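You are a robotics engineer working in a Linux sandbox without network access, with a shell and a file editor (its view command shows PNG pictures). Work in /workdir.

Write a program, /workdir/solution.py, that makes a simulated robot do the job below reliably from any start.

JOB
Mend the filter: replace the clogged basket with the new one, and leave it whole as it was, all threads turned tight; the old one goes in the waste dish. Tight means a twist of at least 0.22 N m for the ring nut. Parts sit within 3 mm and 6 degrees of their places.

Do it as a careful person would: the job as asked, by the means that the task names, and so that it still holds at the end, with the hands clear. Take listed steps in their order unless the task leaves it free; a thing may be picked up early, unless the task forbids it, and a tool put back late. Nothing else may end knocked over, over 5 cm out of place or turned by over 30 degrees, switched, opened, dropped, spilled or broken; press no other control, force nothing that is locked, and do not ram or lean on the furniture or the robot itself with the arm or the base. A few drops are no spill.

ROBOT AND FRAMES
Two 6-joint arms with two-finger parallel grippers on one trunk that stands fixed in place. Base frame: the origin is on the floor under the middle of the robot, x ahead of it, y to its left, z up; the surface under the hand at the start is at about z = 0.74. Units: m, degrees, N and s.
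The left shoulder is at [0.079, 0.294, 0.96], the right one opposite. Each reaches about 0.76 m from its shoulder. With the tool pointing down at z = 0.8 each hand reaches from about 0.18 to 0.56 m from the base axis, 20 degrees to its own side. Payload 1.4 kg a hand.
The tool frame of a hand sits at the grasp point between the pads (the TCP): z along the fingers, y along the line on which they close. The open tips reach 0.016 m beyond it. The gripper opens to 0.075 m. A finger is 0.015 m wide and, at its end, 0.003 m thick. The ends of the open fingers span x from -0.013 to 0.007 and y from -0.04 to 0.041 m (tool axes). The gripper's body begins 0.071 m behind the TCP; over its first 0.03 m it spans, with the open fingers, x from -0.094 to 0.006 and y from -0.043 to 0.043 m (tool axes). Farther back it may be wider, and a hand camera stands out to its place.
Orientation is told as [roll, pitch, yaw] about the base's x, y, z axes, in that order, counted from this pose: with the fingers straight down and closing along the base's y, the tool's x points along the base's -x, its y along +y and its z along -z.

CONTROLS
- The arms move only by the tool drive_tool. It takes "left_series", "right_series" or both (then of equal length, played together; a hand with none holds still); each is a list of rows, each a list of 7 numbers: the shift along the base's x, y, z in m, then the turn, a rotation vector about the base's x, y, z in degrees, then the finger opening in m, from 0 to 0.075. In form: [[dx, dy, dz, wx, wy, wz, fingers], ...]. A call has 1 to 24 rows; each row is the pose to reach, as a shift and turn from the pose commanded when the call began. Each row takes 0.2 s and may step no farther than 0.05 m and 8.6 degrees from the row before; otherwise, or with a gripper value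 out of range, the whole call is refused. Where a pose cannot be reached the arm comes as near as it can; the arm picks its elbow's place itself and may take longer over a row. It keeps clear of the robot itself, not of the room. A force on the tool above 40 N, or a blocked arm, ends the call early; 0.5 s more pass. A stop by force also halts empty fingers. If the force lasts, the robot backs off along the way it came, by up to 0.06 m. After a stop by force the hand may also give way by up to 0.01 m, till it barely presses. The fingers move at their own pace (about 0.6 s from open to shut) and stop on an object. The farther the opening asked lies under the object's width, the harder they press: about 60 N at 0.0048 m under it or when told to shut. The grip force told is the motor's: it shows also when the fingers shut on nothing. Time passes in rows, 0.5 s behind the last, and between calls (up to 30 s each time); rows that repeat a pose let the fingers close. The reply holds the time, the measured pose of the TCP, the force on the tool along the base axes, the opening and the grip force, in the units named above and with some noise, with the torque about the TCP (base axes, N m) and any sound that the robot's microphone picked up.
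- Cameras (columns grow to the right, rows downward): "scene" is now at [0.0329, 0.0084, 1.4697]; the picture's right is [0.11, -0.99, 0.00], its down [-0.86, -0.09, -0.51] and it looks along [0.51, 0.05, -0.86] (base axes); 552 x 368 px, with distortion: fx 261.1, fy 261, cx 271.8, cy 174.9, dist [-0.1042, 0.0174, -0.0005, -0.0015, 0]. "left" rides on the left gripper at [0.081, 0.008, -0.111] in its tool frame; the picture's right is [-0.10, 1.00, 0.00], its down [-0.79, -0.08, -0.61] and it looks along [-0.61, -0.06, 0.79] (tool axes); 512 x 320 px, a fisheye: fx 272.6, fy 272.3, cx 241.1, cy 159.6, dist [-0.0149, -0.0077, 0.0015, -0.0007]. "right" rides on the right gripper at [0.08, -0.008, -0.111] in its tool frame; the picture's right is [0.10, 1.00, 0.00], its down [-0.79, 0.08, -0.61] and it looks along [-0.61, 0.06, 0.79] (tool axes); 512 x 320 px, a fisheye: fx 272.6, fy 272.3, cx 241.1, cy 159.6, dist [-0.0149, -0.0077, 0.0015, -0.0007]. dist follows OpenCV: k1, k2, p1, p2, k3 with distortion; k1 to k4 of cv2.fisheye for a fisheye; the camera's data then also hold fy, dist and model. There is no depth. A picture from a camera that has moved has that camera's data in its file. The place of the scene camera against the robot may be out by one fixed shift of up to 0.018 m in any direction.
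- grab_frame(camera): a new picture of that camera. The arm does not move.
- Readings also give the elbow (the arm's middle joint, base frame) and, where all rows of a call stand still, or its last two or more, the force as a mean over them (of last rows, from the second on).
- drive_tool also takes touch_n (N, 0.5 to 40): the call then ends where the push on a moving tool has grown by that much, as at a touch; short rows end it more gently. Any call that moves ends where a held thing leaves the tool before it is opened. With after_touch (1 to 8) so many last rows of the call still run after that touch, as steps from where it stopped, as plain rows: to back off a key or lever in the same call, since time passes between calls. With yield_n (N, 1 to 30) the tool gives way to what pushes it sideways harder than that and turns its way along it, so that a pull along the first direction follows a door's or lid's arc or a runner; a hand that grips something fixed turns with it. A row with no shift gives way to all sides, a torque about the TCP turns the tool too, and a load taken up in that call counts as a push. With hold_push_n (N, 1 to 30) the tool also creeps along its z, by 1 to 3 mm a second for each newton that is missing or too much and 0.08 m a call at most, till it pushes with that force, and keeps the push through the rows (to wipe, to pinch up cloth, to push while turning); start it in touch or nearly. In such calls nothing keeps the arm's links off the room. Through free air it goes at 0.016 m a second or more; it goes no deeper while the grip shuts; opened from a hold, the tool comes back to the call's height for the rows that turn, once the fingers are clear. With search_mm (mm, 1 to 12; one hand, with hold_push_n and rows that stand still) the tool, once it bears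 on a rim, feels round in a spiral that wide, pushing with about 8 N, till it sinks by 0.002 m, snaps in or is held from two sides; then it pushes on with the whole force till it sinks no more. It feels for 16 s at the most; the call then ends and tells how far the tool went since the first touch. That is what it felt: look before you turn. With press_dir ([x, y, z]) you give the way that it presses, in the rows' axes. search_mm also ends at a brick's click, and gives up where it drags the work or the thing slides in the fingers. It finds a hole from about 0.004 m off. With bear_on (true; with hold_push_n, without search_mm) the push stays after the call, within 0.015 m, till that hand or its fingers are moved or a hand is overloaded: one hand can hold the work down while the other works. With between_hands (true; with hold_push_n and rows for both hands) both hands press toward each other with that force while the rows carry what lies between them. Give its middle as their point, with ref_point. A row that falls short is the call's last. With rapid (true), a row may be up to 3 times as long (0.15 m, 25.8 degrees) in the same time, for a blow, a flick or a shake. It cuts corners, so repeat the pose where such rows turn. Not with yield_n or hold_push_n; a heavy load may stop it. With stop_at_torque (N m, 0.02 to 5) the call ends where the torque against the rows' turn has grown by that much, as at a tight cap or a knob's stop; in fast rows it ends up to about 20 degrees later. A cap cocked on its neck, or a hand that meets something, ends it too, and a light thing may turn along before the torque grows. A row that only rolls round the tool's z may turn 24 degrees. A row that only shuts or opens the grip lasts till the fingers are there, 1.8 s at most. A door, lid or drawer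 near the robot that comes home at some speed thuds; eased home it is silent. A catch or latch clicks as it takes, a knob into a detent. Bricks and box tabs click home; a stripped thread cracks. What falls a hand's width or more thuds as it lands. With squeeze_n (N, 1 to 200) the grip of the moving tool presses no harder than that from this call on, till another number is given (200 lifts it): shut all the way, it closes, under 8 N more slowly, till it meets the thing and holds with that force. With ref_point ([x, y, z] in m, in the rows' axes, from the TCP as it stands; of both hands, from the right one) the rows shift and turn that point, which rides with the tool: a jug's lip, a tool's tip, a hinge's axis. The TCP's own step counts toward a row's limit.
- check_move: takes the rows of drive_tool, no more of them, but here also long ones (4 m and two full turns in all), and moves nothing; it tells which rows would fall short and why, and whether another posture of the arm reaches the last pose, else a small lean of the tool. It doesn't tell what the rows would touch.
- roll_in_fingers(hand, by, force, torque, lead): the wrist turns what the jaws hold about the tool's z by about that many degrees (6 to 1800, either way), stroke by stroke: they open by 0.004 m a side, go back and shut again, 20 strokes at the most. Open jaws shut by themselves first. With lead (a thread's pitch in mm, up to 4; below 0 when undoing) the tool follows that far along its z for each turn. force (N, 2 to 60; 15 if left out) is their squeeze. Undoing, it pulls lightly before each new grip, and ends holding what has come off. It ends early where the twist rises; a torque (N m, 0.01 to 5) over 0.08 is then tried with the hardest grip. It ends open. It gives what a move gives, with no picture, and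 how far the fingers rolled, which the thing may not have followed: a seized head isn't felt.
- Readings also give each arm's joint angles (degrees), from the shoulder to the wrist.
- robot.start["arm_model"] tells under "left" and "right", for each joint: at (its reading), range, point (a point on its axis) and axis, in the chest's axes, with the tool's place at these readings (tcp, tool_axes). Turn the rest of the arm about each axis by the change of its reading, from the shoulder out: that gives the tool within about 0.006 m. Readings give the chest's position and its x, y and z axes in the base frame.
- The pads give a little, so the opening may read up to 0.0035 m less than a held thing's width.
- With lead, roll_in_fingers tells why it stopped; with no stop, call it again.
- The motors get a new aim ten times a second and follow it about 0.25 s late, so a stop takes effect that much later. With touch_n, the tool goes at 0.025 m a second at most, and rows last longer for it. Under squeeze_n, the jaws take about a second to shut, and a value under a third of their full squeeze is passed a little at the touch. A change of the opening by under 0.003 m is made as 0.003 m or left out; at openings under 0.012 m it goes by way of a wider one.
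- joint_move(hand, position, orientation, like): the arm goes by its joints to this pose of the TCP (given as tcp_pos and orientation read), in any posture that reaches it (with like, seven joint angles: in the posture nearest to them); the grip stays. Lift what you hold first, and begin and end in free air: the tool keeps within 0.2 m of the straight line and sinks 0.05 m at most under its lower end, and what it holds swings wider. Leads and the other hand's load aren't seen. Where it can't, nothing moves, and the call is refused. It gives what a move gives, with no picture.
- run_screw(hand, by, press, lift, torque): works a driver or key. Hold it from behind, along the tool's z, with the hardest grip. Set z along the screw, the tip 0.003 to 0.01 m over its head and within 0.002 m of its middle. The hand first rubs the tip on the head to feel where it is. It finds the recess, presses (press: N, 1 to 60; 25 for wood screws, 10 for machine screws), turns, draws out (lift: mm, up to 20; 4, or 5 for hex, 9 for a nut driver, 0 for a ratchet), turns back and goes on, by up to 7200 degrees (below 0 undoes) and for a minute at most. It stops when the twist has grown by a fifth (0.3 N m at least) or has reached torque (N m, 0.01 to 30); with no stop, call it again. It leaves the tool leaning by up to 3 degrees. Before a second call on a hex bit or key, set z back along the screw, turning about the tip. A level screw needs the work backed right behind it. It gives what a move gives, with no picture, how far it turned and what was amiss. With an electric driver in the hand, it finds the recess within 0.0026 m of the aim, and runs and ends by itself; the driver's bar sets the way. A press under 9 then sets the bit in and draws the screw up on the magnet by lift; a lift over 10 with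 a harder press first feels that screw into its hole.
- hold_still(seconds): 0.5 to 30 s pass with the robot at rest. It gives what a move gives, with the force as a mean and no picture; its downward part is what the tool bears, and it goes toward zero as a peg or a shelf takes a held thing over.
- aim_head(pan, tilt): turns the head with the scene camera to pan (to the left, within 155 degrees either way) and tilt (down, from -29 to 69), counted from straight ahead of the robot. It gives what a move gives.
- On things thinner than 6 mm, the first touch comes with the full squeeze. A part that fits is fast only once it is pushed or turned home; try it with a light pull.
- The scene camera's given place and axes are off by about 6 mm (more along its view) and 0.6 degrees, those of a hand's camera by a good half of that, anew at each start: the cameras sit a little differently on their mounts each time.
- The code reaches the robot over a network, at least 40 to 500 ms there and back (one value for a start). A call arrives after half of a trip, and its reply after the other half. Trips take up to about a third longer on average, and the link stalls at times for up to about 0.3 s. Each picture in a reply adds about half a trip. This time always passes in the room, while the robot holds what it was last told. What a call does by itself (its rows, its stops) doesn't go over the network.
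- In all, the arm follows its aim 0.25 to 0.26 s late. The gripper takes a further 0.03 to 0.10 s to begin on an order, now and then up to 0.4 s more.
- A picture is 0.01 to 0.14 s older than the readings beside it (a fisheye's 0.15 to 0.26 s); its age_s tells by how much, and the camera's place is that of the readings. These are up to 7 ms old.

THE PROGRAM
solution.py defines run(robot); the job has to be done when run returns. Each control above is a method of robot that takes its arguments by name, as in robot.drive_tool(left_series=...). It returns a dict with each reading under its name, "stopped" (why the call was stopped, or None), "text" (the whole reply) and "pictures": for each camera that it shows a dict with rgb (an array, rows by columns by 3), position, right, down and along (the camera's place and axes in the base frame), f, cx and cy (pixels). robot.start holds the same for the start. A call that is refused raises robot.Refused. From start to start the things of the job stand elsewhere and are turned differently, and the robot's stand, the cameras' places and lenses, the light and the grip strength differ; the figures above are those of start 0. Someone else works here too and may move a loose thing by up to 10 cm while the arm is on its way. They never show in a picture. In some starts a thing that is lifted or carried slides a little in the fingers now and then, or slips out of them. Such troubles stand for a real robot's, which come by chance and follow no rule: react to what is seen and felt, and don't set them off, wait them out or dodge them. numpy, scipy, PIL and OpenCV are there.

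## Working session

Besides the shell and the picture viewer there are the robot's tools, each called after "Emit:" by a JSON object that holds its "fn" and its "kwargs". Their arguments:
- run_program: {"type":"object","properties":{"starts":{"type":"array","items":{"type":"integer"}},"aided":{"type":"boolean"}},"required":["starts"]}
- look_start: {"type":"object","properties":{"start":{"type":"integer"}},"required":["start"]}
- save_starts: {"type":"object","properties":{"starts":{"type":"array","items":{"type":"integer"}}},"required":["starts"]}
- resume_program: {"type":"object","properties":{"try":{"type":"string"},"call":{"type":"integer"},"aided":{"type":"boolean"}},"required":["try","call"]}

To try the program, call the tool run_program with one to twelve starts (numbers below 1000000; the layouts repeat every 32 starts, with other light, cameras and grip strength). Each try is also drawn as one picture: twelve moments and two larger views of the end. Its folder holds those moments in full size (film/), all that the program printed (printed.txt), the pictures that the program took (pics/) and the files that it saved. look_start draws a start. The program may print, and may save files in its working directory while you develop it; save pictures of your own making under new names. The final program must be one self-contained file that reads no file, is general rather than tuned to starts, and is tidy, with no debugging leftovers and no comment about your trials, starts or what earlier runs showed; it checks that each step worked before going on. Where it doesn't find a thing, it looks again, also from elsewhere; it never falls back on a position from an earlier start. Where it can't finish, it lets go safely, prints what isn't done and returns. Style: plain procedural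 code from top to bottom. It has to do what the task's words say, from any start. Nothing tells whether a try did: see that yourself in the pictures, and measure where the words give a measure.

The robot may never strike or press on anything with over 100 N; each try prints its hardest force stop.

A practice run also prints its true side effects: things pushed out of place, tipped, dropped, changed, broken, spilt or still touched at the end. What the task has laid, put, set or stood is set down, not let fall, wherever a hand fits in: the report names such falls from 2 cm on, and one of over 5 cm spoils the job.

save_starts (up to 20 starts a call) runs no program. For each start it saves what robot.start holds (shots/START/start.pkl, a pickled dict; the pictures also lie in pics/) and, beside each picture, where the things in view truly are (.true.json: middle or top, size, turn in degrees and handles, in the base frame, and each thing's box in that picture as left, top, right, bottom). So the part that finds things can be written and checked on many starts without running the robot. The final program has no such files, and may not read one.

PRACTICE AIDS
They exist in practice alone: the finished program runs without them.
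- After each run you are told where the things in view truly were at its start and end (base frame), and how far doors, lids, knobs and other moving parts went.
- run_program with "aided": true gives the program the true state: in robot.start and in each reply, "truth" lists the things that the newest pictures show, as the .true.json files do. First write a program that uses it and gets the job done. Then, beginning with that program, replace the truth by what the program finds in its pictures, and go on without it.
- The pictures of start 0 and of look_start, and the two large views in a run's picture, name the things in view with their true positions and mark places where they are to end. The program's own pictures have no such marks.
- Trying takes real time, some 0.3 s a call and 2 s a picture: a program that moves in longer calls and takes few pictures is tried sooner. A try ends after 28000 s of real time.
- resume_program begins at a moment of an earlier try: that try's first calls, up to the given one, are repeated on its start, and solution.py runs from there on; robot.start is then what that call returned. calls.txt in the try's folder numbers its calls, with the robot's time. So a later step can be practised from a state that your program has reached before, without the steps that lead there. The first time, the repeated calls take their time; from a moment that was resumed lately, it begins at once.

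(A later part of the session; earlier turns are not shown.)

```bash
cd /workdir && cat src/30_arm.py src/35_plan.py
```

```text
# ---------------------------------------------------------------- arms

def arm_pose(hand, q):
    """The tool's pose at these joint angles, and how it moves with each joint."""
    model = hand['model']
    R, t, axes, points = np.eye(3), np.zeros(3), [], []
    for j, angle in zip(JOINTS, q):
        axis, point = np.array(model['axis'][j]) / length(model['axis'][j]), np.array(model['point'][j])
        axes.append(R @ axis)
        points.append(R @ point + t)
        spin = turn(axis * (angle - model['at'][j] * DEG))
        t = t + R @ (point - spin @ point)
        R = R @ spin
    p = R @ model['tcp'] + t
    motion = np.vstack([np.cross(axes, p - np.array(points)).T, np.array(axes).T])
    return p + hand['chest'], R @ turn(turn_of(np.array(model['tool_axes']).T)), motion


def arm_angles(hand, p, R, q):
    """Joint angles near q for a tool pose, or None where it is out of comfortable reach."""
    low, high = np.array([hand['model']['range'][j] for j in JOINTS]).T * DEG
    low[2] = 22 * DEG
    scale = np.array([1, 1, 1, 0.3, 0.3, 0.3])
    for _ in range(40):
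        at, axes, motion = arm_pose(hand, q)
        miss = np.r_[p - at, turn_of(R @ axes.T)] * scale
        if length(miss) < 1e-5:
            return q
        motion = motion * scale[:, None]
        step = np.linalg.solve(motion.T @ motion + 2e-5 * np.eye(6), motion.T @ miss)
        q = np.clip(q + step * min(1, 0.4 / np.abs(step).max()), low + 2 * DEG, high - 2 * DEG)
    return None


def take_readings(hand, reply):
    side = hand['side']
    hand['q'] = np.array(reply[side + '_joint angles'])[JOINTS] * DEG
    hand['p'] = np.array(reply[side + '_tcp_pos'], float)
    hand['R'] = Rotation.from_euler('xyz', reply[side + '_orientation'], degrees=True).as_matrix() @ TOOL_DOWN
    hand['width'] = reply[side + '_width']
    hand['force'] = np.array(reply[side + '_wrist_force'], float)
    hand['torque'] = np.array(reply[side + '_torque'], float)


def lose_aim(hand):
    """Take the reading for the commanded pose, as after a call that ended early."""
    hand['aim'] = (hand['p'], hand['R'])
    hand['lag'] = (np.zeros(3), np.eye(3))


def new_hand(robot, side, bench):
    """All that is known of one arm. Its 'error' holds six joint offsets, a shift of the whole arm, and the
    filter unit's x, y and heading as this hand sees them; 'cov' is their covariance."""
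    hand = dict(robot=robot, side=side, model=robot.start['arm_model'][side], opening=WIDE, error=np.zeros(12),
                chest=np.array(robot.start['chest position'], float), held=None, bench=bench, mount=None)
    take_readings(hand, robot.start)
    hand['shoulder'] = np.array(hand['model']['point'][0]) + hand['chest']
    lose_aim(hand)
    hand['q_seen'] = hand['q']
    spread = np.diag(np.r_[np.array([0.8, 0.8, 0.8, 3, 3, 3]) * DEG, np.full(3, 6 * MM), np.zeros(3)])
    spread[6:9, :6] = -arm_pose(hand, hand['q'])[2][:3] @ spread[:6, :6]
    hand['cov'] = spread @ spread.T
    return hand


def true_pose(hand):
    """Where the tool really is, by its readings and the errors learnt from pictures."""
    p0, R0, _ = arm_pose(hand, hand['q'])
    p1, R1, _ = arm_pose(hand, hand['q'] + hand['error'][:6])
    return hand['p'] + p1 - p0 + hand['error'][6:9], R1 @ R0.T @ hand['R']


def tip_of(hand):
    p, R = true_pose(hand)
    return p + R @ TIP


def reading_for(hand, p, R):
    """The pose that will be read when the tool really is at p, R; None if that is out of reach."""
    offsets = hand['error'][:6]
    q = arm_angles(hand, p - hand['error'][6:9], R, hand['q'] + offsets)
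    if q is None:
        return None
    at, axes, _ = arm_pose(hand, q - offsets)
    return None if arm_angles(hand, at, axes, q) is None else (at, axes)


def posed(tip, heading, tilt=TILT):
    """The tool pose with the fingertips at this point, leaning forward along a heading."""
    R = turn(heading * UP) @ turn([0, -tilt, 0]) @ TOOL_DOWN
    return tip - R @ TIP, R


def heading_to(hand, point):
    return np.arctan2(point[1] - hand['shoulder'][1], point[0] - hand['shoulder'][0])


def rows_for(hand, aims):
    p0, R0 = hand['aim']
    return {hand['side'] + '_series': [np.r_[p - p0, turn_of(R @ R0.T) / DEG, hand['opening']].tolist() for p, R in aims]}


def can_take(hand, poses):
    """Whether the arm can take these true poses one after the other."""
    readings = [reading_for(hand, *pose) for pose in poses]
    return all(readings) and 'fall short' not in hand['robot'].check_move(**rows_for(hand, readings))['text']


def send(hand, aims, opening=None, **options):
    """Drive through these commanded poses; gives False if the arm stopped short."""
    if opening is not None:
        hand['opening'] = float(np.clip(opening, 0, WIDE))
    aims = [pose for a, b in zip([hand['aim']] + aims, aims) for pose in glide(hand, a, b, 0.049, 8.4 * DEG)]
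    for first in range(0, len(aims), 24):
        part = aims[first:first + 24]
        reply = hand['robot'].drive_tool(**rows_for(hand, part), **options)
        take_readings(hand, reply)
        hand['aim'] = part[-1]
        short = reply['stopped'] or 'out of reach' in reply['text']
        if short:
            lose_aim(hand)
        held = hand['held']
        if held and hand['width'] < PARTS[held['name']]['width'] - 4 * MM:
            raise Again('the %s slipped out of the fingers' % held['name'])
        if short:
            return False
    return True


def glide(hand, start, end, step, sweep=7.5 * DEG):
    """Poses in even steps from one pose to another, the fingertips keeping their distance from the shoulder."""
    (p0, R0), (p1, R1) = start, end
    tips = p0 + R0 @ TIP, p1 + R1 @ TIP
    swing = heading_to(hand, tips[1]) - heading_to(hand, tips[0])
    a, b = tips[0] - hand['shoulder'], turn(-swing * UP) @ (tips[1] - hand['shoulder'])
    spin = turn_of(turn(-swing * UP) @ R1 @ R0.T)
    count = int(max(1.1 * length(tips[1] - tips[0]) / step, (abs(swing) + length(spin)) / sweep)) + 1
    poses = []
    for share in np.arange(1, count + 1) / count:
        R = turn(share * swing * UP) @ turn(share * spin) @ R0
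        poses.append((hand['shoulder'] + turn(share * swing * UP) @ (a + share * (b - a)) - R @ TIP, R))
    return poses


def aim_for(hand, pose):
    """The pose to command so that the tool comes to this true pose."""
    reading = reading_for(hand, *pose)
    if reading is None:
        raise Failed('the %s hand cannot reach %s' % (hand['side'], np.round(pose[0], 3)))
    return reading[0] + hand['lag'][0], hand['lag'][1] @ reading[1]


def go(hand, pose, opening=None, step=0.035, rest=1):
    """Move to a true pose of the tool."""
    for _ in range(2):
        aim = aim_for(hand, pose)
        if send(hand, glide(hand, hand['aim'], aim, step) + [aim] * rest, opening):
            return
        if length(true_pose(hand)[0] - pose[0]) < 0.015:
            return
        if length(hand['force']) > 25:
            break
    raise Again('the %s hand did not get to %s' % (hand['side'], np.round(pose[0], 3)))


def settle(hand, pose, sideways=0.5 * MM, upright=1.0 * MM, point=TIP, tries=10):
    """Work the joints' friction off with small steps until a point of the tool is where the pose has it."""
    for _ in range(tries):
        p, R = true_pose(hand)
        miss = pose[0] + pose[1] @ point - p - R @ point
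        spin = turn_of(pose[1] @ R.T)
        if length(miss[:2]) < sideways and abs(miss[2]) < upright:
            break
        aim_p, aim_R = hand['aim']
        new_R = turn(0.3 * spin) @ aim_R
        send(hand, [(aim_p + aim_R @ point + 0.7 * miss - new_R @ point, new_R)])
    hand['lag'] = (hand['aim'][0] - hand['p'], hand['aim'][1] @ hand['R'].T)


def set_jaws(hand, opening, **options):
    send(hand, [hand['aim']] * 2, opening, **options)


def place_view(hand, view):
    p, R = true_pose(hand)
    return dict(view, p=p + R @ hand['mount'][0], R=R @ hand['mount'][1])


def look(hand):
    """A new picture from the hand's camera, at its true pose and with the gripper blocked out."""
    view = place_view(hand, view_of(hand['robot'].grab_frame(camera=hand['side'])['pictures'][hand['side']]))
    return block_gripper(view, *true_pose(hand), hand['width'])


def unit_pose(hand):
    x, y, heading = hand['error'][9:]
    return np.array([x, y, TABLE]), turn(heading * UP)


def sight_unit(hand, view, shape, moved=0.0):
    """Learn the arm's errors and the unit's place from a picture of the unit; gives the fit, or None.
    moved (mm) is how far the unit may have gone since it was last seen."""
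    way = min(length(hand['q'] - hand['q_seen']) / (40 * DEG), 1.5) + 0.1
    drift = np.r_[np.array([0.05, 0.08, 0.08, 0.2, 0.2, 0.2]) * DEG, np.full(3, 0.6 * MM)] * np.sqrt(way)
    cov = hand['cov'] + np.diag(np.r_[drift, moved * MM, moved * MM, moved * 0.6 * DEG] ** 2 + 1e-14)
    root = np.linalg.cholesky(cov)
    p, R = unit_pose(hand)
    motion = arm_pose(hand, hand['q'] + hand['error'][:6])[2]
    effect = np.zeros((6, 12))
    effect[:3, :6] = -motion[:3] - np.cross(motion[3:].T, p - true_pose(hand)[0]).T
    effect[3:, :6] = -motion[3:]
    effect[:3, 6:9] = -np.eye(3)
    effect[[0, 1, 5], [9, 10, 11]] = 1
    fit = fit_shape(view, shape, p, R, effect @ root, 4)
    if fit is None or fit['match'] < 0.5 or fit['count'] < 50:
        return None
    hand['error'] = hand['error'] + root @ fit['z']
    fit = refine(place_view(hand, view), lambda at, axes: outline(place_view(hand, view), shape, at, axes),
                 *unit_pose(hand), effect @ root, np.zeros(12)) or fit
    hand['error'] = hand['error'] + root @ fit['z']
    hand['cov'] = root @ fit['left'] @ root.T
    hand['q_seen'] = hand['q']
    return fit


# ---------------------------------------------------------------- finding things

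def easy_pose(hand, tip, swing=0.0, tilt=TILT):
    """A pose that the arm can take with the fingertips at or near this point, turned so far from its own direction."""
    heading, radius = heading_to(hand, tip), length((tip - hand['shoulder'])[:2])
    tip = tip + (np.clip(radius, 0.24, 0.48) - radius) * level(heading)
    poses = [posed(tip, heading + swing, tilt + more * DEG) for more in (0, 8, 16, 24, -8, -16)]
    return next((pose for pose in poses if reading_for(hand, *pose)), posed(tip, heading))


def rise(hand, height, step=0.015):
    """Up till the fingertips are at least this high over the table; straight up as far as the arm allows."""
    p, R = true_pose(hand)
    lack = TABLE + height - tip_of(hand)[2]
    way = next((way for way in np.arange(lack, 3 * MM, -0.015) if reading_for(hand, p + way * UP, R)), 0)
    if way:
        go(hand, (p + way * UP, R), step=step, rest=0)
    if lack - way > 3 * MM:
        go(hand, easy_pose(hand, over(tip_of(hand), height)), step=0.02, rest=0)


def park(hand):
    """Out of the way of the head's camera and of the other arm."""
    side = np.sign(hand['shoulder'][1])
    rise(hand, 0.2)
    go(hand, posed(over(hand['shoulder'] + 0.27 * level(side * 38 * DEG), 0.24), side * 30 * DEG, 15 * DEG), rest=0)


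def look_with_head(hand):
    return view_of(hand['robot'].grab_frame(camera='scene')['pictures']['scene'])


def unit_shape(bench):
    """The unit with those parts on it that show."""
    mounted = bench['mounted']
    shown = [name for name in mounted if name in ('ring nut', 'dome') or 'dome' not in mounted]
    return UNIT + [piece for name in shown for piece in raised(PARTS[name]['shape'], mounted[name])]


def survey(hand):
    """Find the unit, the dish, the tray and the bare table with the head's camera."""
    bench = hand['bench']
    park(hand)
    for pan, tilt in ((10, 55), (0, 48), (20, 62)):
        hand['robot'].aim_head(pan=pan, tilt=tilt)
        view = look_with_head(hand)
        unit = search(view, WHOLE, patches(view, 2, 0.08), HEADINGS, 10)
        dish = search(view, DISH, patches(view, 0, 0.015)[:2], HEADINGS, 5)
        trays = [middle for middle in patches(view, 2, FLOOR) if unit and length((middle - unit['p'])[:2]) > 0.1]
        if unit and dish and trays:
            break
    else:
        raise Failed('the filter, the dish and the tray are not all to be seen')
    hand['error'][9:] = unit['p'][0], unit['p'][1], heading_of(unit['R'])
    bench.update(dish=over(dish['p'], 0), tray=over(trays[0], 0), shift=np.zeros(3), plan=plan_of(view, 0.02))
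    bench['room'], bench['apart'] = map_table(view, [(unit['p'], 0.097, 0.05), (unit['p'], 0.03, 0.136),
                                                     (dish['p'], 0.07, 0.027), (trays[0], 0.065, 0.096)])


def view_from(hand, point, swing=0.0, back=0.12, height=0.2, tilt=10 * DEG):
    """Take the hand to where its camera has a point of the table in view, and look."""
    heading = heading_to(hand, point) + swing
    tip = over(point - back * level(heading), height + (PARTS[hand['held']['name']]['grip'] if hand['held'] else 0))
    rise(hand, tip[2] - TABLE - 0.01)
    go(hand, easy_pose(hand, tip, heading - heading_to(hand, tip), tilt), None if hand['held'] else WIDE, step=0.04)
    return look(hand)


def find_mount(hand):
    """Where the hand's camera sits on the tool, from the open fingers in its picture."""
    for tilt in (0, 15 * DEG, 30 * DEG):
        if tilt:
            go(hand, posed(tip_of(hand), heading_to(hand, tip_of(hand)), tilt))
        view = view_of(hand['robot'].grab_frame(camera=hand['side'])['pictures'][hand['side']])
        fit = fit_edges(view, finger_edges, hand['p'], hand['R'], doubt(3.5, 3.5, 3.5, 0.2, 0.2), 5)
        if fit and fit['match'] > 0.7:
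            hand['mount'] = ((view['p'] - fit['p']) @ fit['R'], fit['R'].T @ view['R'])
            return
    raise Failed('the %s camera does not show its fingers' % hand['side'])


def find_unit(hand, moved):
    """Learn the unit's place and the arm's errors by looking at it from three sides."""
    shape = unit_shape(hand['bench'])
    sightings = 0
    for swing, back, height, tilt in [(0, 0.12, 0.2, 10), (30, 0.08, 0.16, 30), (-30, 0.08, 0.16, 30)] * 2:
        if not sightings:
            back, height, tilt = 0.12, 0.2, 10
        view = view_from(hand, unit_pose(hand)[0], swing * DEG, back, height, tilt * DEG)
        fit = sight_unit(hand, view, shape, 1.0 if sightings else moved)
        if not fit:
            sightings = 0
            fit = search(view, shape, around(unit_pose(hand)[0], 0.12), HEADINGS)
            if fit:
                hand['error'][9:] = fit['p'][0], fit['p'][1], heading_of(fit['R'])
                fit = sight_unit(hand, view, shape, 6)
        sightings += fit is not None
        if sightings == 3:
            return
    raise Failed('the filter unit is not to be found')


def look_for(hand, name, spot):
    """Look at a spot from three sides; gives the best fit of the part there, however it rests, or None."""
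    distance = length((spot - unit_pose(hand)[0])[:2])
    floors = [0.03, 0.055, 0.08, 0.105, 0.13] if distance < 0.02 else [0.003, 0.028] if distance < 0.12 else [0.003]
    views = [dict(view_from(hand, spot, swing * DEG, 0.07, 0.16, 20 * DEG), solids=solids_of(hand))
             for swing in (35, -35, 0)]
    for fit in search_poses(views, PARTS[name], spot, floors):
        sunk = TABLE - fit['p'][2] - lowest(PARTS[name]['shape'][0], fit['R'][:, 2])
        if sunk < 0.02 and ('basket' not in name or is_brown(views, fit) == (name == 'clogged basket')):
            return dict(fit, p=fit['p'] + max(sunk, 0) * UP)
    return None


def suspect_spots(hand, near):
    """Where a part could have got to: on the unit, or where the head's camera shows a change. The likeliest first."""
    bench, unit = hand['bench'], unit_pose(hand)[0]
    park(hand)
    known = [(foot - bench['shift'], PARTS[name]['radius'], PARTS[name]['height']) for name, foot in bench['places'].items()]
    found = changes(look_with_head(hand), bench['plan'], known + [(unit - bench['shift'], 0.032, 0.136)])
    spots = [(spot + bench['shift'], size) for spot, size in found if length((spot - hand['shoulder'])[:2]) > 0.22]
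    spots = sorted(spots + [(unit, 0)], key=lambda entry: length((entry[0] - near)[:2]) - 0.3 * entry[1])
    return [spot for spot, _ in spots[:5]]


def find_part(hand, name, near):
    """The fit of a part, which is looked for at one spot and then wherever else it could be."""
    spots, fits = [over(near, 0)], []
    for spot in spots:
        fit = look_for(hand, name, spot)
        if fit and fit['match'] > 0.72:
            return fit
        fits += [fit] if fit and fit['match'] > 0.58 else []
        if len(spots) == 1:
            spots += suspect_spots(hand, near)
    if not fits:
        raise Failed('the %s is not to be found' % name)
    return max(fits, key=lambda fit: fit['score'])


def find_dish(hand):
    bench = hand['bench']
    for swing, back in ((0, 0.14), (30 * DEG, 0.14), (-30 * DEG, 0.14)):
        view = view_from(hand, bench['dish'], swing, back, 0.13, 20 * DEG)
        view = dict(view, solids=solids_of(hand))
        for radius in (0, 0.13):
            fit = search(view, DISH, around(bench['dish'], radius), HEADINGS)
            if fit and fit['match'] > 0.65:
                bench['dish'] = over(fit['p'], 0)
                return fit
    raise Failed('the waste dish is not to be found')


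# ---------------------------------------------------------------- room to work

def solids_of(hand, unit=True, without=None):
    """The pieces of the unit and of the parts, each at its place."""
    p, R = unit_pose(hand)
    feet = dict(hand['bench']['places'], **{name: p + height * UP for name, height in hand['bench']['mounted'].items()})
    solids = placed(UNIT, p, R) if unit else []
    for name, foot in feet.items():
        if name != without:
            solids += placed(PARTS[name]['shape'], foot, R)
    if hand['held'] and hand['held']['name'] != without:
        solids += placed(PARTS[hand['held']['name']]['shape'], *held_pose(hand))
    return solids


def obstacles(hand, without):
    bench = hand['bench']
    return solids_of(hand, without=without) + [lathe([(70, 0, -2), (70, 27, -2)], bench['dish'] / MM),
                                               lathe([(65, 0, -2), (65, 10, -2)], bench['tray'] / MM)]


def gap(things, points):
    """How far these points stay from the cylinders and blocks round the things."""
    gaps = []
    for piece in things:
        q = (np.reshape(points, (-1, 3)) - piece['at']) @ piece['axes']
        aside = np.maximum(np.abs(q[:, :2]) - (0 if piece['core'] is None else piece['core']), 0)
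        beyond = np.maximum(q[:, 2] - piece['z'].max(), piece['z'].min() - q[:, 2])
        gaps.append(np.maximum(np.hypot(*aside.T) - piece['r'].max(), beyond).min())
    return min(gaps)


def map_value(bench, key, points):
    """The least that one of the table's maps holds at these points."""
    cells = np.round((np.reshape(points, (-1, 3)) - bench['shift'] - GRID[0, 0])[:, :2] / CELL).astype(int)
    return bench[key][tuple(np.clip(cells, 0, np.array(GRID.shape[:2]) - 1).T)].min()


def hand_points(pose, opening=WIDE):
    """Points all over the fingers, the gripper's body and its camera."""
    z = np.arange(16.0, -64, -8)
    far, thick = np.interp(-z, -FINGER[:, 0], FINGER[:, 1]), np.interp(-z, -FINGER[:, 0], FINGER[:, 2])
    fingers = [np.c_[far + share * (7.5 - far), side * (opening / 2 / MM + outer * thick), z]
               for side in (-1, 1) for share in (0, 0.5, 1) for outer in (0, 1)]
    return pose[0] + np.vstack(fingers + [BODY]) * MM @ pose[1].T


def hand_gap(hand, things, name, foot, heading, tilt=TILT):
    """How far the open hand stays from other things while it grips a part that stands here."""
    points = hand_points(posed(foot + PARTS[name]['grip'] * UP, heading, tilt))
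    return min(gap(things, np.vstack([points, points - 0.025 * level(heading) + 0.015 * UP])),
               map_value(hand['bench'], 'apart', points))


def reaches(hand, name, foot, heading, tilt=TILT):
    """Whether the hand can grip a part that stands here and lift it."""
    part = PARTS[name]
    tips = [over(foot, part['carry'] + part['grip'] + 0.005), foot - 0.035 * level(heading) + part['height'] * UP,
            foot - 0.012 * level(heading) + (part['grip'] - 0.01) * UP]
    return can_take(hand, [posed(tip, heading, tilt) for tip in tips])


def way_to_grip(hand, name, foot):
    """The heading and tilt at which the hand has room to grip a standing part, or None."""
    things = obstacles(hand, name)
    ways = [(heading_to(hand, foot) + swing * DEG, tilt * DEG) for tilt in (30, 40, 20, 46)
            for swing in (0, 20, -20, 40, -40, 60, -60)]
    gaps = {way: min(hand_gap(hand, things, name, foot, *way), 0.012) for way in ways}
    ways.sort(key=lambda way: -gaps[way])
    return next((way for way in ways if gaps[way] > 0 and reaches(hand, name, foot, *way)), None)


def free_spots(hand, name, best_reach, other=None):
    """Places on the table for a part, the best first, where the other hand, if one is given, has room too."""
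    bench, things, start = hand['bench'], obstacles(hand, name), tip_of(hand)
    radius = PARTS[name]['radius']
    rated, spots = [], []
    for reach in np.arange(0.3, 0.57, 0.02):
        for heading in np.arange(-70, 60, 2.5) * DEG:
            spot = over(hand['shoulder'] + reach * level(heading), 0)
            room = min(map_value(bench, 'room', spot) - 0.01, gap(things, spot)) - radius
            if room < 0.005 or other and length((spot - other['shoulder'])[:2]) > 0.57:
                continue
            way = glide(hand, posed(start, heading), posed(spot, heading), 0.03)[2:] + [posed(spot, heading)]
            gaps = [hand_gap(one, things, name, spot, heading_to(one, spot)) for one in (hand, other) if one]
            room = min(room, *gaps, map_value(bench, 'apart', [p for p, _ in way]) - 0.05, 0.04)
            rated.append((room - 0.06 * abs(reach - best_reach) - 0.02 * abs(heading), spot))
    for _, spot in sorted(rated, key=lambda entry: -entry[0]):
        if all(length(spot - better) > 0.025 for better in spots):
            spots.append(spot)
    return spots


def free_spot(hand, name, other=None):
    for spot in free_spots(hand, name, 0.47, other):
        if all(reaches(one, name, spot, heading_to(one, spot)) for one in (hand, other) if one):
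            return spot
    raise Failed('there is no room for the ' + name)
```

```bash
cd /workdir && cat src/40_handling.py src/45_fallen.py
```

```text
# ---------------------------------------------------------------- handling parts

def held_pose(hand):
    """Where the foot of the held part is, and the part's axes."""
    p, R = true_pose(hand)
    return p + R @ hand['held']['p'], R @ hand['held']['R']


def upright_tilt(held):
    """The tilt of the hand at which the held part is upright."""
    return np.arctan2(-held['R'][0, 2], -held['R'][2, 2])


def sight_part(hand, view, name, p, R, spread):
    """The pose of a part near where it is expected, or None if the picture doesn't show it there."""
    view = dict(place_view(hand, view), solids=solids_of(hand, without=name))
    fit = fit_shape(view, PARTS[name]['shape'], p, R, spread, 4)
    return fit if fit and fit['match'] > 0.55 and fit['count'] >= 20 else None


def sight_held(hand, view):
    """Learn how the part sits in the fingers now. It can slide, and swing about the line on which they close."""
    held = hand['held']
    p, tool = true_pose(hand)
    across, ahead = tool[:, 1], np.cross(tool[:, 1], UP)
    best = None
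    for drop, slide, swing in ((0, 1.0, 0.7), (0, 5.0, 5.0), (0.018, 5.0, 7.0), (0.036, 5.0, 7.0)):
        if drop > PARTS[held['name']]['height'] or drop and best and best['match'] > 0.67:
            break
        foot, axes = held_pose(hand)
        foot = foot - drop * UP
        shifts = [np.r_[way * size * MM, 0, 0, 0] for way, size in ((UP, slide), (ahead, 0.5 + slide / 4), (across, 0.6))]
        turns = [np.r_[np.cross(way, foot - tip_of(hand)), way] * size * DEG for way, size in ((across, swing), (ahead, 0.7))]
        fit = sight_part(hand, view, held['name'], foot, axes, np.array(shifts + turns).T)
        if fit and (not best or fit['score'] > best['score'] + 5):
            best = fit
    if best:
        held.update(p=(best['p'] - p) @ tool, R=tool.T @ best['R'])
    return best


def check_held(hand, view):
    """See that the held part still hangs so that it can be set down in the usual way."""
    held = hand['held']
    if not sight_held(hand, view) or abs(upright_tilt(held) - held['tilt']) > 12 * DEG:
        held['askew'] = True
        raise Again('the %s hangs askew in the fingers' % held['name'])


def sight_all(hand, moved=0.3):
    """One picture for the held part and the unit."""
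    for doubted in (moved, 4):
        view = look(hand)
        if hand['held']:
            check_held(hand, view)
        if sight_unit(hand, dict(view, solids=solids_of(hand, unit=False)), UNIT, doubted):
            return view
    hand['bench']['astray'] = True
    raise Again('the filter unit is not where it was')


def mounted_height(hand, view, name, error):
    """How high the foot of a part on the unit is, or None if it isn't seen there."""
    foot = over(unit_pose(hand)[0], hand['bench']['mounted'][name])
    fit = sight_part(hand, view, name, foot, np.eye(3), doubt(0.5, 0.5, error, 0.8))
    return fit and fit['p'][2] - TABLE


def carrying(hand, foot):
    """The tool pose that holds the part upright with its foot at this point."""
    held = hand['held']
    R = posed(foot, heading_to(hand, foot), held['tilt'])[1]
    lean = np.cross(R @ held['R'][:, 2], UP)
    R = turn(lean * np.clip(length(lean) / DEG - 1, 0, 1)) @ R
    return foot - R @ held['p'], R


def nudge(hand, shift):
    p, R = hand['aim']
    return send(hand, [(p + shift, R)])


def sag(hand):
    """How far the command lies below the tool."""
    return hand['p'][2] - hand['aim'][0][2]


def lower(hand, target, step, steer):
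    """Lower the held part's foot in steps to the height of the target; gives False if something bears it earlier.
    The tool has to be on its way down already."""
    free = sag(hand)
    while held_pose(hand)[0][2] > target[2]:
        foot = held_pose(hand)[0]
        if not nudge(hand, steer * (target - foot) * [1, 1, 0] - step * UP):
            return False
        trace(hand, target)
        if foot[2] - held_pose(hand)[0][2] > 0.7 * step:
            free = sag(hand)
        elif sag(hand) > free + 4 * MM:
            return False
    return True


def lift(hand, height, step):
    """Up with the held part, till its foot is this high."""
    rise(hand, height + tip_of(hand)[2] - held_pose(hand)[0][2], step)


def lost(hand, name, near, trouble):
    """Note that a part has to be looked for; gives the exception to raise."""
    bench = hand['bench']
    bench['mounted'].pop(name, None)
    bench['places'].pop(name, None)
    bench['missing'][name] = near
    return Again('the %s %s' % (name, trouble))


def grip(hand, name, foot, tilt, fallen_axis=None):
    """Close the fingers, which stand round the part, and note how it sits in them."""
    part, askew = PARTS[name], fallen_axis is not None
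    p, R = true_pose(hand)
    set_jaws(hand, 0, squeeze_n=part['squeeze'])
    if not part['width'] - 3 * MM < hand['width'] < (2 * part['radius'] if askew else part['width']) + 3 * MM:
        raise lost(hand, name, foot, 'did not come between the fingers')
    square = [1, 0, 1]
    axes = axes_along((fallen_axis if askew else UP) @ R * square)
    hand['held'] = dict(name=name, tilt=tilt, askew=askew, p=(foot - p) @ R * square, R=axes)
    for key in ('mounted', 'places', 'missing'):
        hand['bench'][key].pop(name, None)


def release(hand):
    """Open the fingers; if something is in their way, first draw them out of it."""
    hand['held'] = None
    set_jaws(hand, WIDE)
    if hand['width'] < WIDE - 8 * MM:
        set_jaws(hand, hand['width'] - 4 * MM)
        nudge(hand, 0.02 * UP)
        set_jaws(hand, WIDE)


def reach_round(hand, height, heading):
    """Bring the open fingers down on both sides of the parts on the unit."""
    if length((tip_of(hand) - unit_pose(hand)[0])[:2]) > 0.012:
        rise(hand, 0.155)
        go(hand, posed(over(unit_pose(hand)[0] - 0.02 * level(heading), 0.155), heading), WIDE)
        sight_all(hand, 1.0)
    go(hand, posed(over(unit_pose(hand)[0], height), heading), WIDE, step=0.015)
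    return sight_all(hand, 1.0)


def take_off(hand, name):
    """Grip the top part on the unit and draw it straight out."""
    part, height = PARTS[name], hand['bench']['mounted'][name]
    heading = heading_to(hand, unit_pose(hand)[0])
    reach_round(hand, height + part['grip'] + 0.004, heading)
    foot = over(unit_pose(hand)[0], height)
    settle(hand, posed(foot + part['grip'] * UP, heading), 0.8 * MM, 1.1 * MM)
    grip(hand, name, foot, TILT)
    draw_out(hand)


def draw_out(hand):
    """Lift the held part till a picture shows it clear of the unit."""
    carry = PARTS[hand['held']['name']]['carry']
    for _ in range(3):
        lift(hand, carry, 0.005)
        sight_all(hand)
        if held_pose(hand)[0][2] > TABLE + carry - 0.01:
            return


def fetch(hand, name):
    """Grip and lift a part that stands on the table or the tray."""
    part, foot = PARTS[name], hand['bench']['places'][name]
    way = way_to_grip(hand, name, foot)
    if not way:
        raise lost(hand, name, foot, 'is hard to get at')
    heading, tilt = way
    rise(hand, 0.155)
    go(hand, posed(over(foot - 0.025 * level(heading), 0.155), heading, tilt), WIDE, rest=0)
    for back, height, error in ((0.025, part['height'] + 0.014, 8), (0, part['grip'] + 0.004, 2)):
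        go(hand, posed(foot - back * level(heading) + height * UP, heading, tilt), step=0.015)
        fit = sight_part(hand, look(hand), name, foot, np.eye(3), doubt(error, error, 1 + error / 4, 0.4))
        if not fit:
            raise lost(hand, name, foot, 'is not where it was')
        foot = fit['p']
    settle(hand, posed(foot + part['grip'] * UP, heading, tilt), 0.8 * MM, 1.1 * MM)
    grip(hand, name, foot, tilt)
    lift(hand, part['carry'], 0.012)


def carry_over(hand, spot):
    """Bring the held part a little above a spot; gives a picture from there."""
    carry = PARTS[hand['held']['name']]['carry']
    lift(hand, carry - 0.01, 0.012)
    go(hand, carrying(hand, over(spot, carry)), rest=0)
    go(hand, carrying(hand, spot + 0.04 * UP), step=0.02)
    view = look(hand)
    check_held(hand, view)
    return view


def touch_down(hand):
    """Lower the held part, which is on its way down, till something bears it, and let go; gives where its foot is."""
    foot, axes = held_pose(hand)
    deepest = TABLE - lowest(PARTS[hand['held']['name']]['shape'][0], axes[:, 2]) - 0.02
    if lower(hand, np.r_[foot[:2], deepest], 2.5 * MM, 0):
        raise Again('nothing bears the ' + hand['held']['name'])
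    foot = held_pose(hand)[0]
    release(hand)
    return foot


def set_down(hand, spot):
    """Stand the held part, which is just above a spot, on it and see that it stays there."""
    name = hand['held']['name']
    go(hand, carrying(hand, spot + 0.004 * UP), step=0.005)
    foot = touch_down(hand)
    fit = sight_part(hand, look(hand), name, foot, np.eye(3), doubt(3, 3, 2, 1))
    if not fit:
        raise lost(hand, name, foot, 'does not stand where it was put')
    hand['bench']['places'][name] = fit['p']


def pass_gate(hand, gate):
    """Steer the held part's foot past the place at this height where it could catch."""
    for attempt in range(7):
        aside = min(attempt // 2, 1) * 0.8 * MM * level(attempt * 144 * DEG)
        if attempt:
            go(hand, carrying(hand, held_pose(hand)[0] + 0.016 * UP), step=0.004, rest=0)
        go(hand, carrying(hand, over(unit_pose(hand)[0] + aside, gate + 0.009)), step=0.005)
        sight_all(hand)
        tr(hand['robot'], hand['held']['name'], 'unit')
        if lower(hand, over(unit_pose(hand)[0] + aside, gate - 0.003), 1.5 * MM, 0.8):
            return
        log('CAUGHT')
        sight_all(hand)
        trace(hand, unit_pose(hand)[0])
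    raise Failed('the %s does not go in' % hand['held']['name'])


def put_on(hand):
    """Lower the held part into its place on the unit, let go, and see that it sits there."""
    name, mounted = hand['held']['name'], hand['bench']['mounted']
    part = PARTS[name]
    above = over(unit_pose(hand)[0], part['carry'])
    lift(hand, part['carry'] - 0.01, 0.012)
    if length(held_pose(hand)[0] - above) > 0.08:
        side = np.sign(heading_to(hand, tip_of(hand)) - heading_to(hand, above))
        go(hand, carrying(hand, above + 0.065 * level(heading_to(hand, above) + side * 95 * DEG)))
        check_held(hand, look(hand))
        lift(hand, part['carry'] - 0.005, 0.012)
    go(hand, carrying(hand, above))
    sight_all(hand, 1.0)
    for gate in sorted(set(part['gates']), reverse=True):
        pass_gate(hand, gate)
    lower(hand, over(unit_pose(hand)[0], part['seat'] + 0.006), 6 * MM, 0)
    lower(hand, over(unit_pose(hand)[0], part['seat'] - 0.008), 2.5 * MM, 0)
    mounted[name] = max(held_pose(hand)[0][2] - TABLE, part['seat'])
    release(hand)
    height = mounted_height(hand, sight_all(hand), name, 2)
    log('SEATED', name, mounted[name] * 1e3, height and height * 1e3, part['seat'] * 1e3); tr(hand['robot'], name, 'unit')
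    if (height or mounted[name]) > part['seat'] + 2.5 * MM:
        mounted[name] = height or mounted[name]
        raise Again('the %s does not sit right' % name)
    mounted[name] = part['seat']


# ---------------------------------------------------------------- fallen parts

TILTS = np.arange(-66, 67, 4) * DEG


def way_down(hand, pose):
    """The two poses by which the hand comes from high above to this one."""
    tip = pose[0] + pose[1] @ TIP
    return easy_pose(hand, over(tip, max(HIGH, tip[2] - TABLE + 0.05)), 0, 20 * DEG), (pose[0] + 0.045 * UP, pose[1])


def has_way(hand, things, pose, opening, floor):
    """Whether the hand can come down to a pose without touching the things or a floor at this height."""
    points = hand_points(pose, opening)
    leeway = 0.05 * np.linalg.norm(points - pose[0] - pose[1] @ TIP, axis=1)
    if (points[:, 2] - leeway).min() < floor or gap(things, points) < 2 * MM or not reading_for(hand, *pose):
        return False
    top, hover = way_down(hand, pose)
    path = [hand_points(step, opening) for step in glide(hand, top, hover, 0.02) + glide(hand, hover, pose, 0.015)]
    return (min(gap(things, path), map_value(hand['bench'], 'apart', path) + 2 * MM) > 2 * MM
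            and can_take(hand, [top, hover, (pose[0] - 0.01 * UP, pose[1])]))


def square_to(axis, heading):
    """The heading next to this one at which the fingers close square to a part's axis."""
    if np.hypot(axis[0], axis[1]) < 0.35:
        return heading
    return heading + wrapped(np.arctan2(axis[1], axis[0]) - heading, np.pi)


def grip_pose(part, foot, axis, heading, tilt):
    """The tool pose whose fingertips reach a little past a part's axis, but not to what it rests on."""
    heading = square_to(axis, heading)
    tip = foot + part['hold'] * axis + 0.005 * posed(foot, heading, tilt)[1][:, 2]
    tip[2] = max(tip[2], foot[2] + lowest(part['shape'][0], axis) + 0.003 + 0.0065 * abs(np.sin(tilt)))
    return posed(tip, heading, tilt)


def way_to_take(hand, name, foot, axis, opening):
    """The heading and tilt for gripping a fallen part, such that it is as easy as may be to turn it upright."""
    part, things, straight = PARTS[name], obstacles(hand, name), heading_to(hand, foot)
    floor = min(foot[2] + lowest(part['shape'][0], axis), TABLE + 0.028)
    ways = []
    for heading in {round(square_to(axis, straight + swing * DEG), 3) for swing in range(-90, 91, 30)}:
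        lean = np.arctan2(axis @ level(heading), axis[2])
        ways += [(abs(wrapped(tilt + lean) - 15 * DEG) + 0.1 * abs(heading - straight), heading, tilt) for tilt in TILTS]
    for _, heading, tilt in sorted(ways):
        if has_way(hand, things, grip_pose(part, foot, axis, heading, tilt), opening, floor):
            return heading, tilt
    raise Failed('the %s hand cannot get at the %s' % (hand['side'], name))


def take_fallen(hand, name, foot, axes):
    """Grip a part that rests in any way, and lift it."""
    part = PARTS[name]
    opening = min(2 * part['radius'] + 0.016, WIDE)
    heading, tilt = way_to_take(hand, name, foot, axes[:, 2], opening)
    log('TAKE', name, foot * 1e3, axes[:, 2], 'swing', (heading - heading_to(hand, foot)) / DEG, 'tilt', tilt / DEG)
    rise(hand, HIGH)
    go(hand, way_down(hand, grip_pose(part, foot, axes[:, 2], heading, tilt))[0], opening, rest=0)
    for height, error in ((0.045, 7), (0.012, 3)):
        p, R = grip_pose(part, foot, axes[:, 2], heading, tilt)
        go(hand, (p + height * UP, R), step=0.015)
        fit = sight_part(hand, look(hand), name, foot, axes, doubt(error, error, error, 3, 3))
        if not fit:
            raise lost(hand, name, foot, 'is not where it seemed to be')
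        foot, axes = fit['p'], fit['R']
    pose = grip_pose(part, foot, axes[:, 2], heading, tilt)
    go(hand, (pose[0] + 0.003 * UP, pose[1]), step=0.005)
    settle(hand, pose, 1 * MM, 1.2 * MM)
    state(hand, 'at'); tr(hand['robot'], name)
    grip(hand, name, foot, tilt, axes[:, 2])
    state(hand, 'gripped')
    p, R = true_pose(hand)
    go(hand, (p + 0.02 * (UP + max(axes[2, 2], 0) * axes[:, 2]), R), step=0.005, rest=0)


def resting(hand, spot, heading, tilt):
    """The tool pose of this heading and tilt at which the held part touches the table, its middle over a spot."""
    held, R = hand['held'], posed(spot, heading, tilt)[1]
    part, axis = PARTS[held['name']], R @ held['R'][:, 2]
    foot = over(spot - part['height'] / 2 * axis, -lowest(part['shape'][0], axis))
    return foot - R @ held['p'], R


def way_to_stand(hand):
    """The spot, heading and tilt for setting the held part down: upright if the hand can lean that far, else
    flat and crosswise to the arm, where another grip can."""
    name = hand['held']['name']
    things, spots = obstacles(hand, name), free_spots(hand, name, 0.4)[:12]
    ways = []
    for tilt in TILTS:
        lean = abs(wrapped(upright_tilt(hand['held']) - tilt))
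        if lean < 24 * DEG:
            ways += [(lean + 0.04 * abs(swing * DEG), swing, tilt) for swing in (0, 45, -45, 80, -80, 100, -100)]
        else:
            ways += [(1 + abs(lean - 100 * DEG), swing, tilt) for swing in (90, -90)]
    for _, swing, tilt in sorted(ways):
        for spot in spots:
            heading = heading_to(hand, spot) + swing * DEG
            if has_way(hand, things, resting(hand, spot, heading, tilt), WIDE, TABLE):
                return spot, heading, tilt
    raise Failed('there is no room for the ' + name)


def stand_up(hand):
    """Set down a part that hangs askew in the fingers, as nearly upright as the hand can; it has to be looked for then."""
    name = hand['held']['name']
    rise(hand, HIGH, 0.008)
    sight_held(hand, look(hand))
    way = way_to_stand(hand)
    log('STAND', name, way[0] * 1e3, 'swing', (way[1] - heading_to(hand, way[0])) / DEG, 'tilt', way[2] / DEG, 'of', upright_tilt(hand['held']) / DEG); tr(hand['robot'], name)
    top, hover = way_down(hand, resting(hand, *way))
    go(hand, easy_pose(hand, over(tip_of(hand), HIGH), 0, 20 * DEG), rest=0)
    go(hand, top, rest=0)
    go(hand, hover, step=0.015)
    seen = sight_held(hand, look(hand))
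    p, R = resting(hand, *way)
    go(hand, (p + (0.006 if seen else 0.03) * UP, R), step=0.005)
    touch_down(hand)
    state(hand, 'down')
    hand['bench']['missing'][name] = way[0]


def in_dish(bench, point):
    return length((point - bench['dish'])[:2]) < 0.045 and point[2] < TABLE + 0.06


def sits_on_unit(hand, name):
    """Look whether a part is in or near its place on the unit, and if so note it."""
    foot = over(unit_pose(hand)[0], PARTS[name]['seat'])
    view_from(hand, foot, 0, 0.05, 0.16, TILT)
    fit = sight_part(hand, sight_all(hand, 1.0), name, over(unit_pose(hand)[0], PARTS[name]['seat']), np.eye(3),
                     doubt(1.5, 1.5, 4, 2))
    if fit and fit['match'] > 0.65:
        hand['bench']['mounted'][name] = fit['p'][2] - TABLE
    return name in hand['bench']['mounted']


def track_down(hand, name):
    """Find a missing part, and stand it up somewhere if it cannot be gripped in the usual way."""
    bench, part = hand['bench'], PARTS[name]
    near = bench['missing'][name]
    if length((near - unit_pose(hand)[0])[:2]) < 0.04 and sits_on_unit(hand, name):
        del bench['missing'][name]
        return
    fit = find_part(hand, name, near)
    foot, axis = fit['p'], fit['R'][:, 2]
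    middle = foot + part['height'] / 2 * axis
    log('FOUND', name, middle * 1e3, 'tilt', np.arccos(axis[2]) / DEG, 'match', fit['match']); tr(hand['robot'], name)
    if name == 'clogged basket' and in_dish(bench, middle):
        bench['places'][name] = over(middle, FLOOR)
    elif axis[2] > np.cos(8 * DEG) and foot[2] < TABLE + 0.04 and way_to_grip(hand, name, foot):
        bench['places'][name] = foot
    else:
        take_fallen(hand, name, foot, fit['R'])
        stand_up(hand)
        return
    del bench['missing'][name]
```

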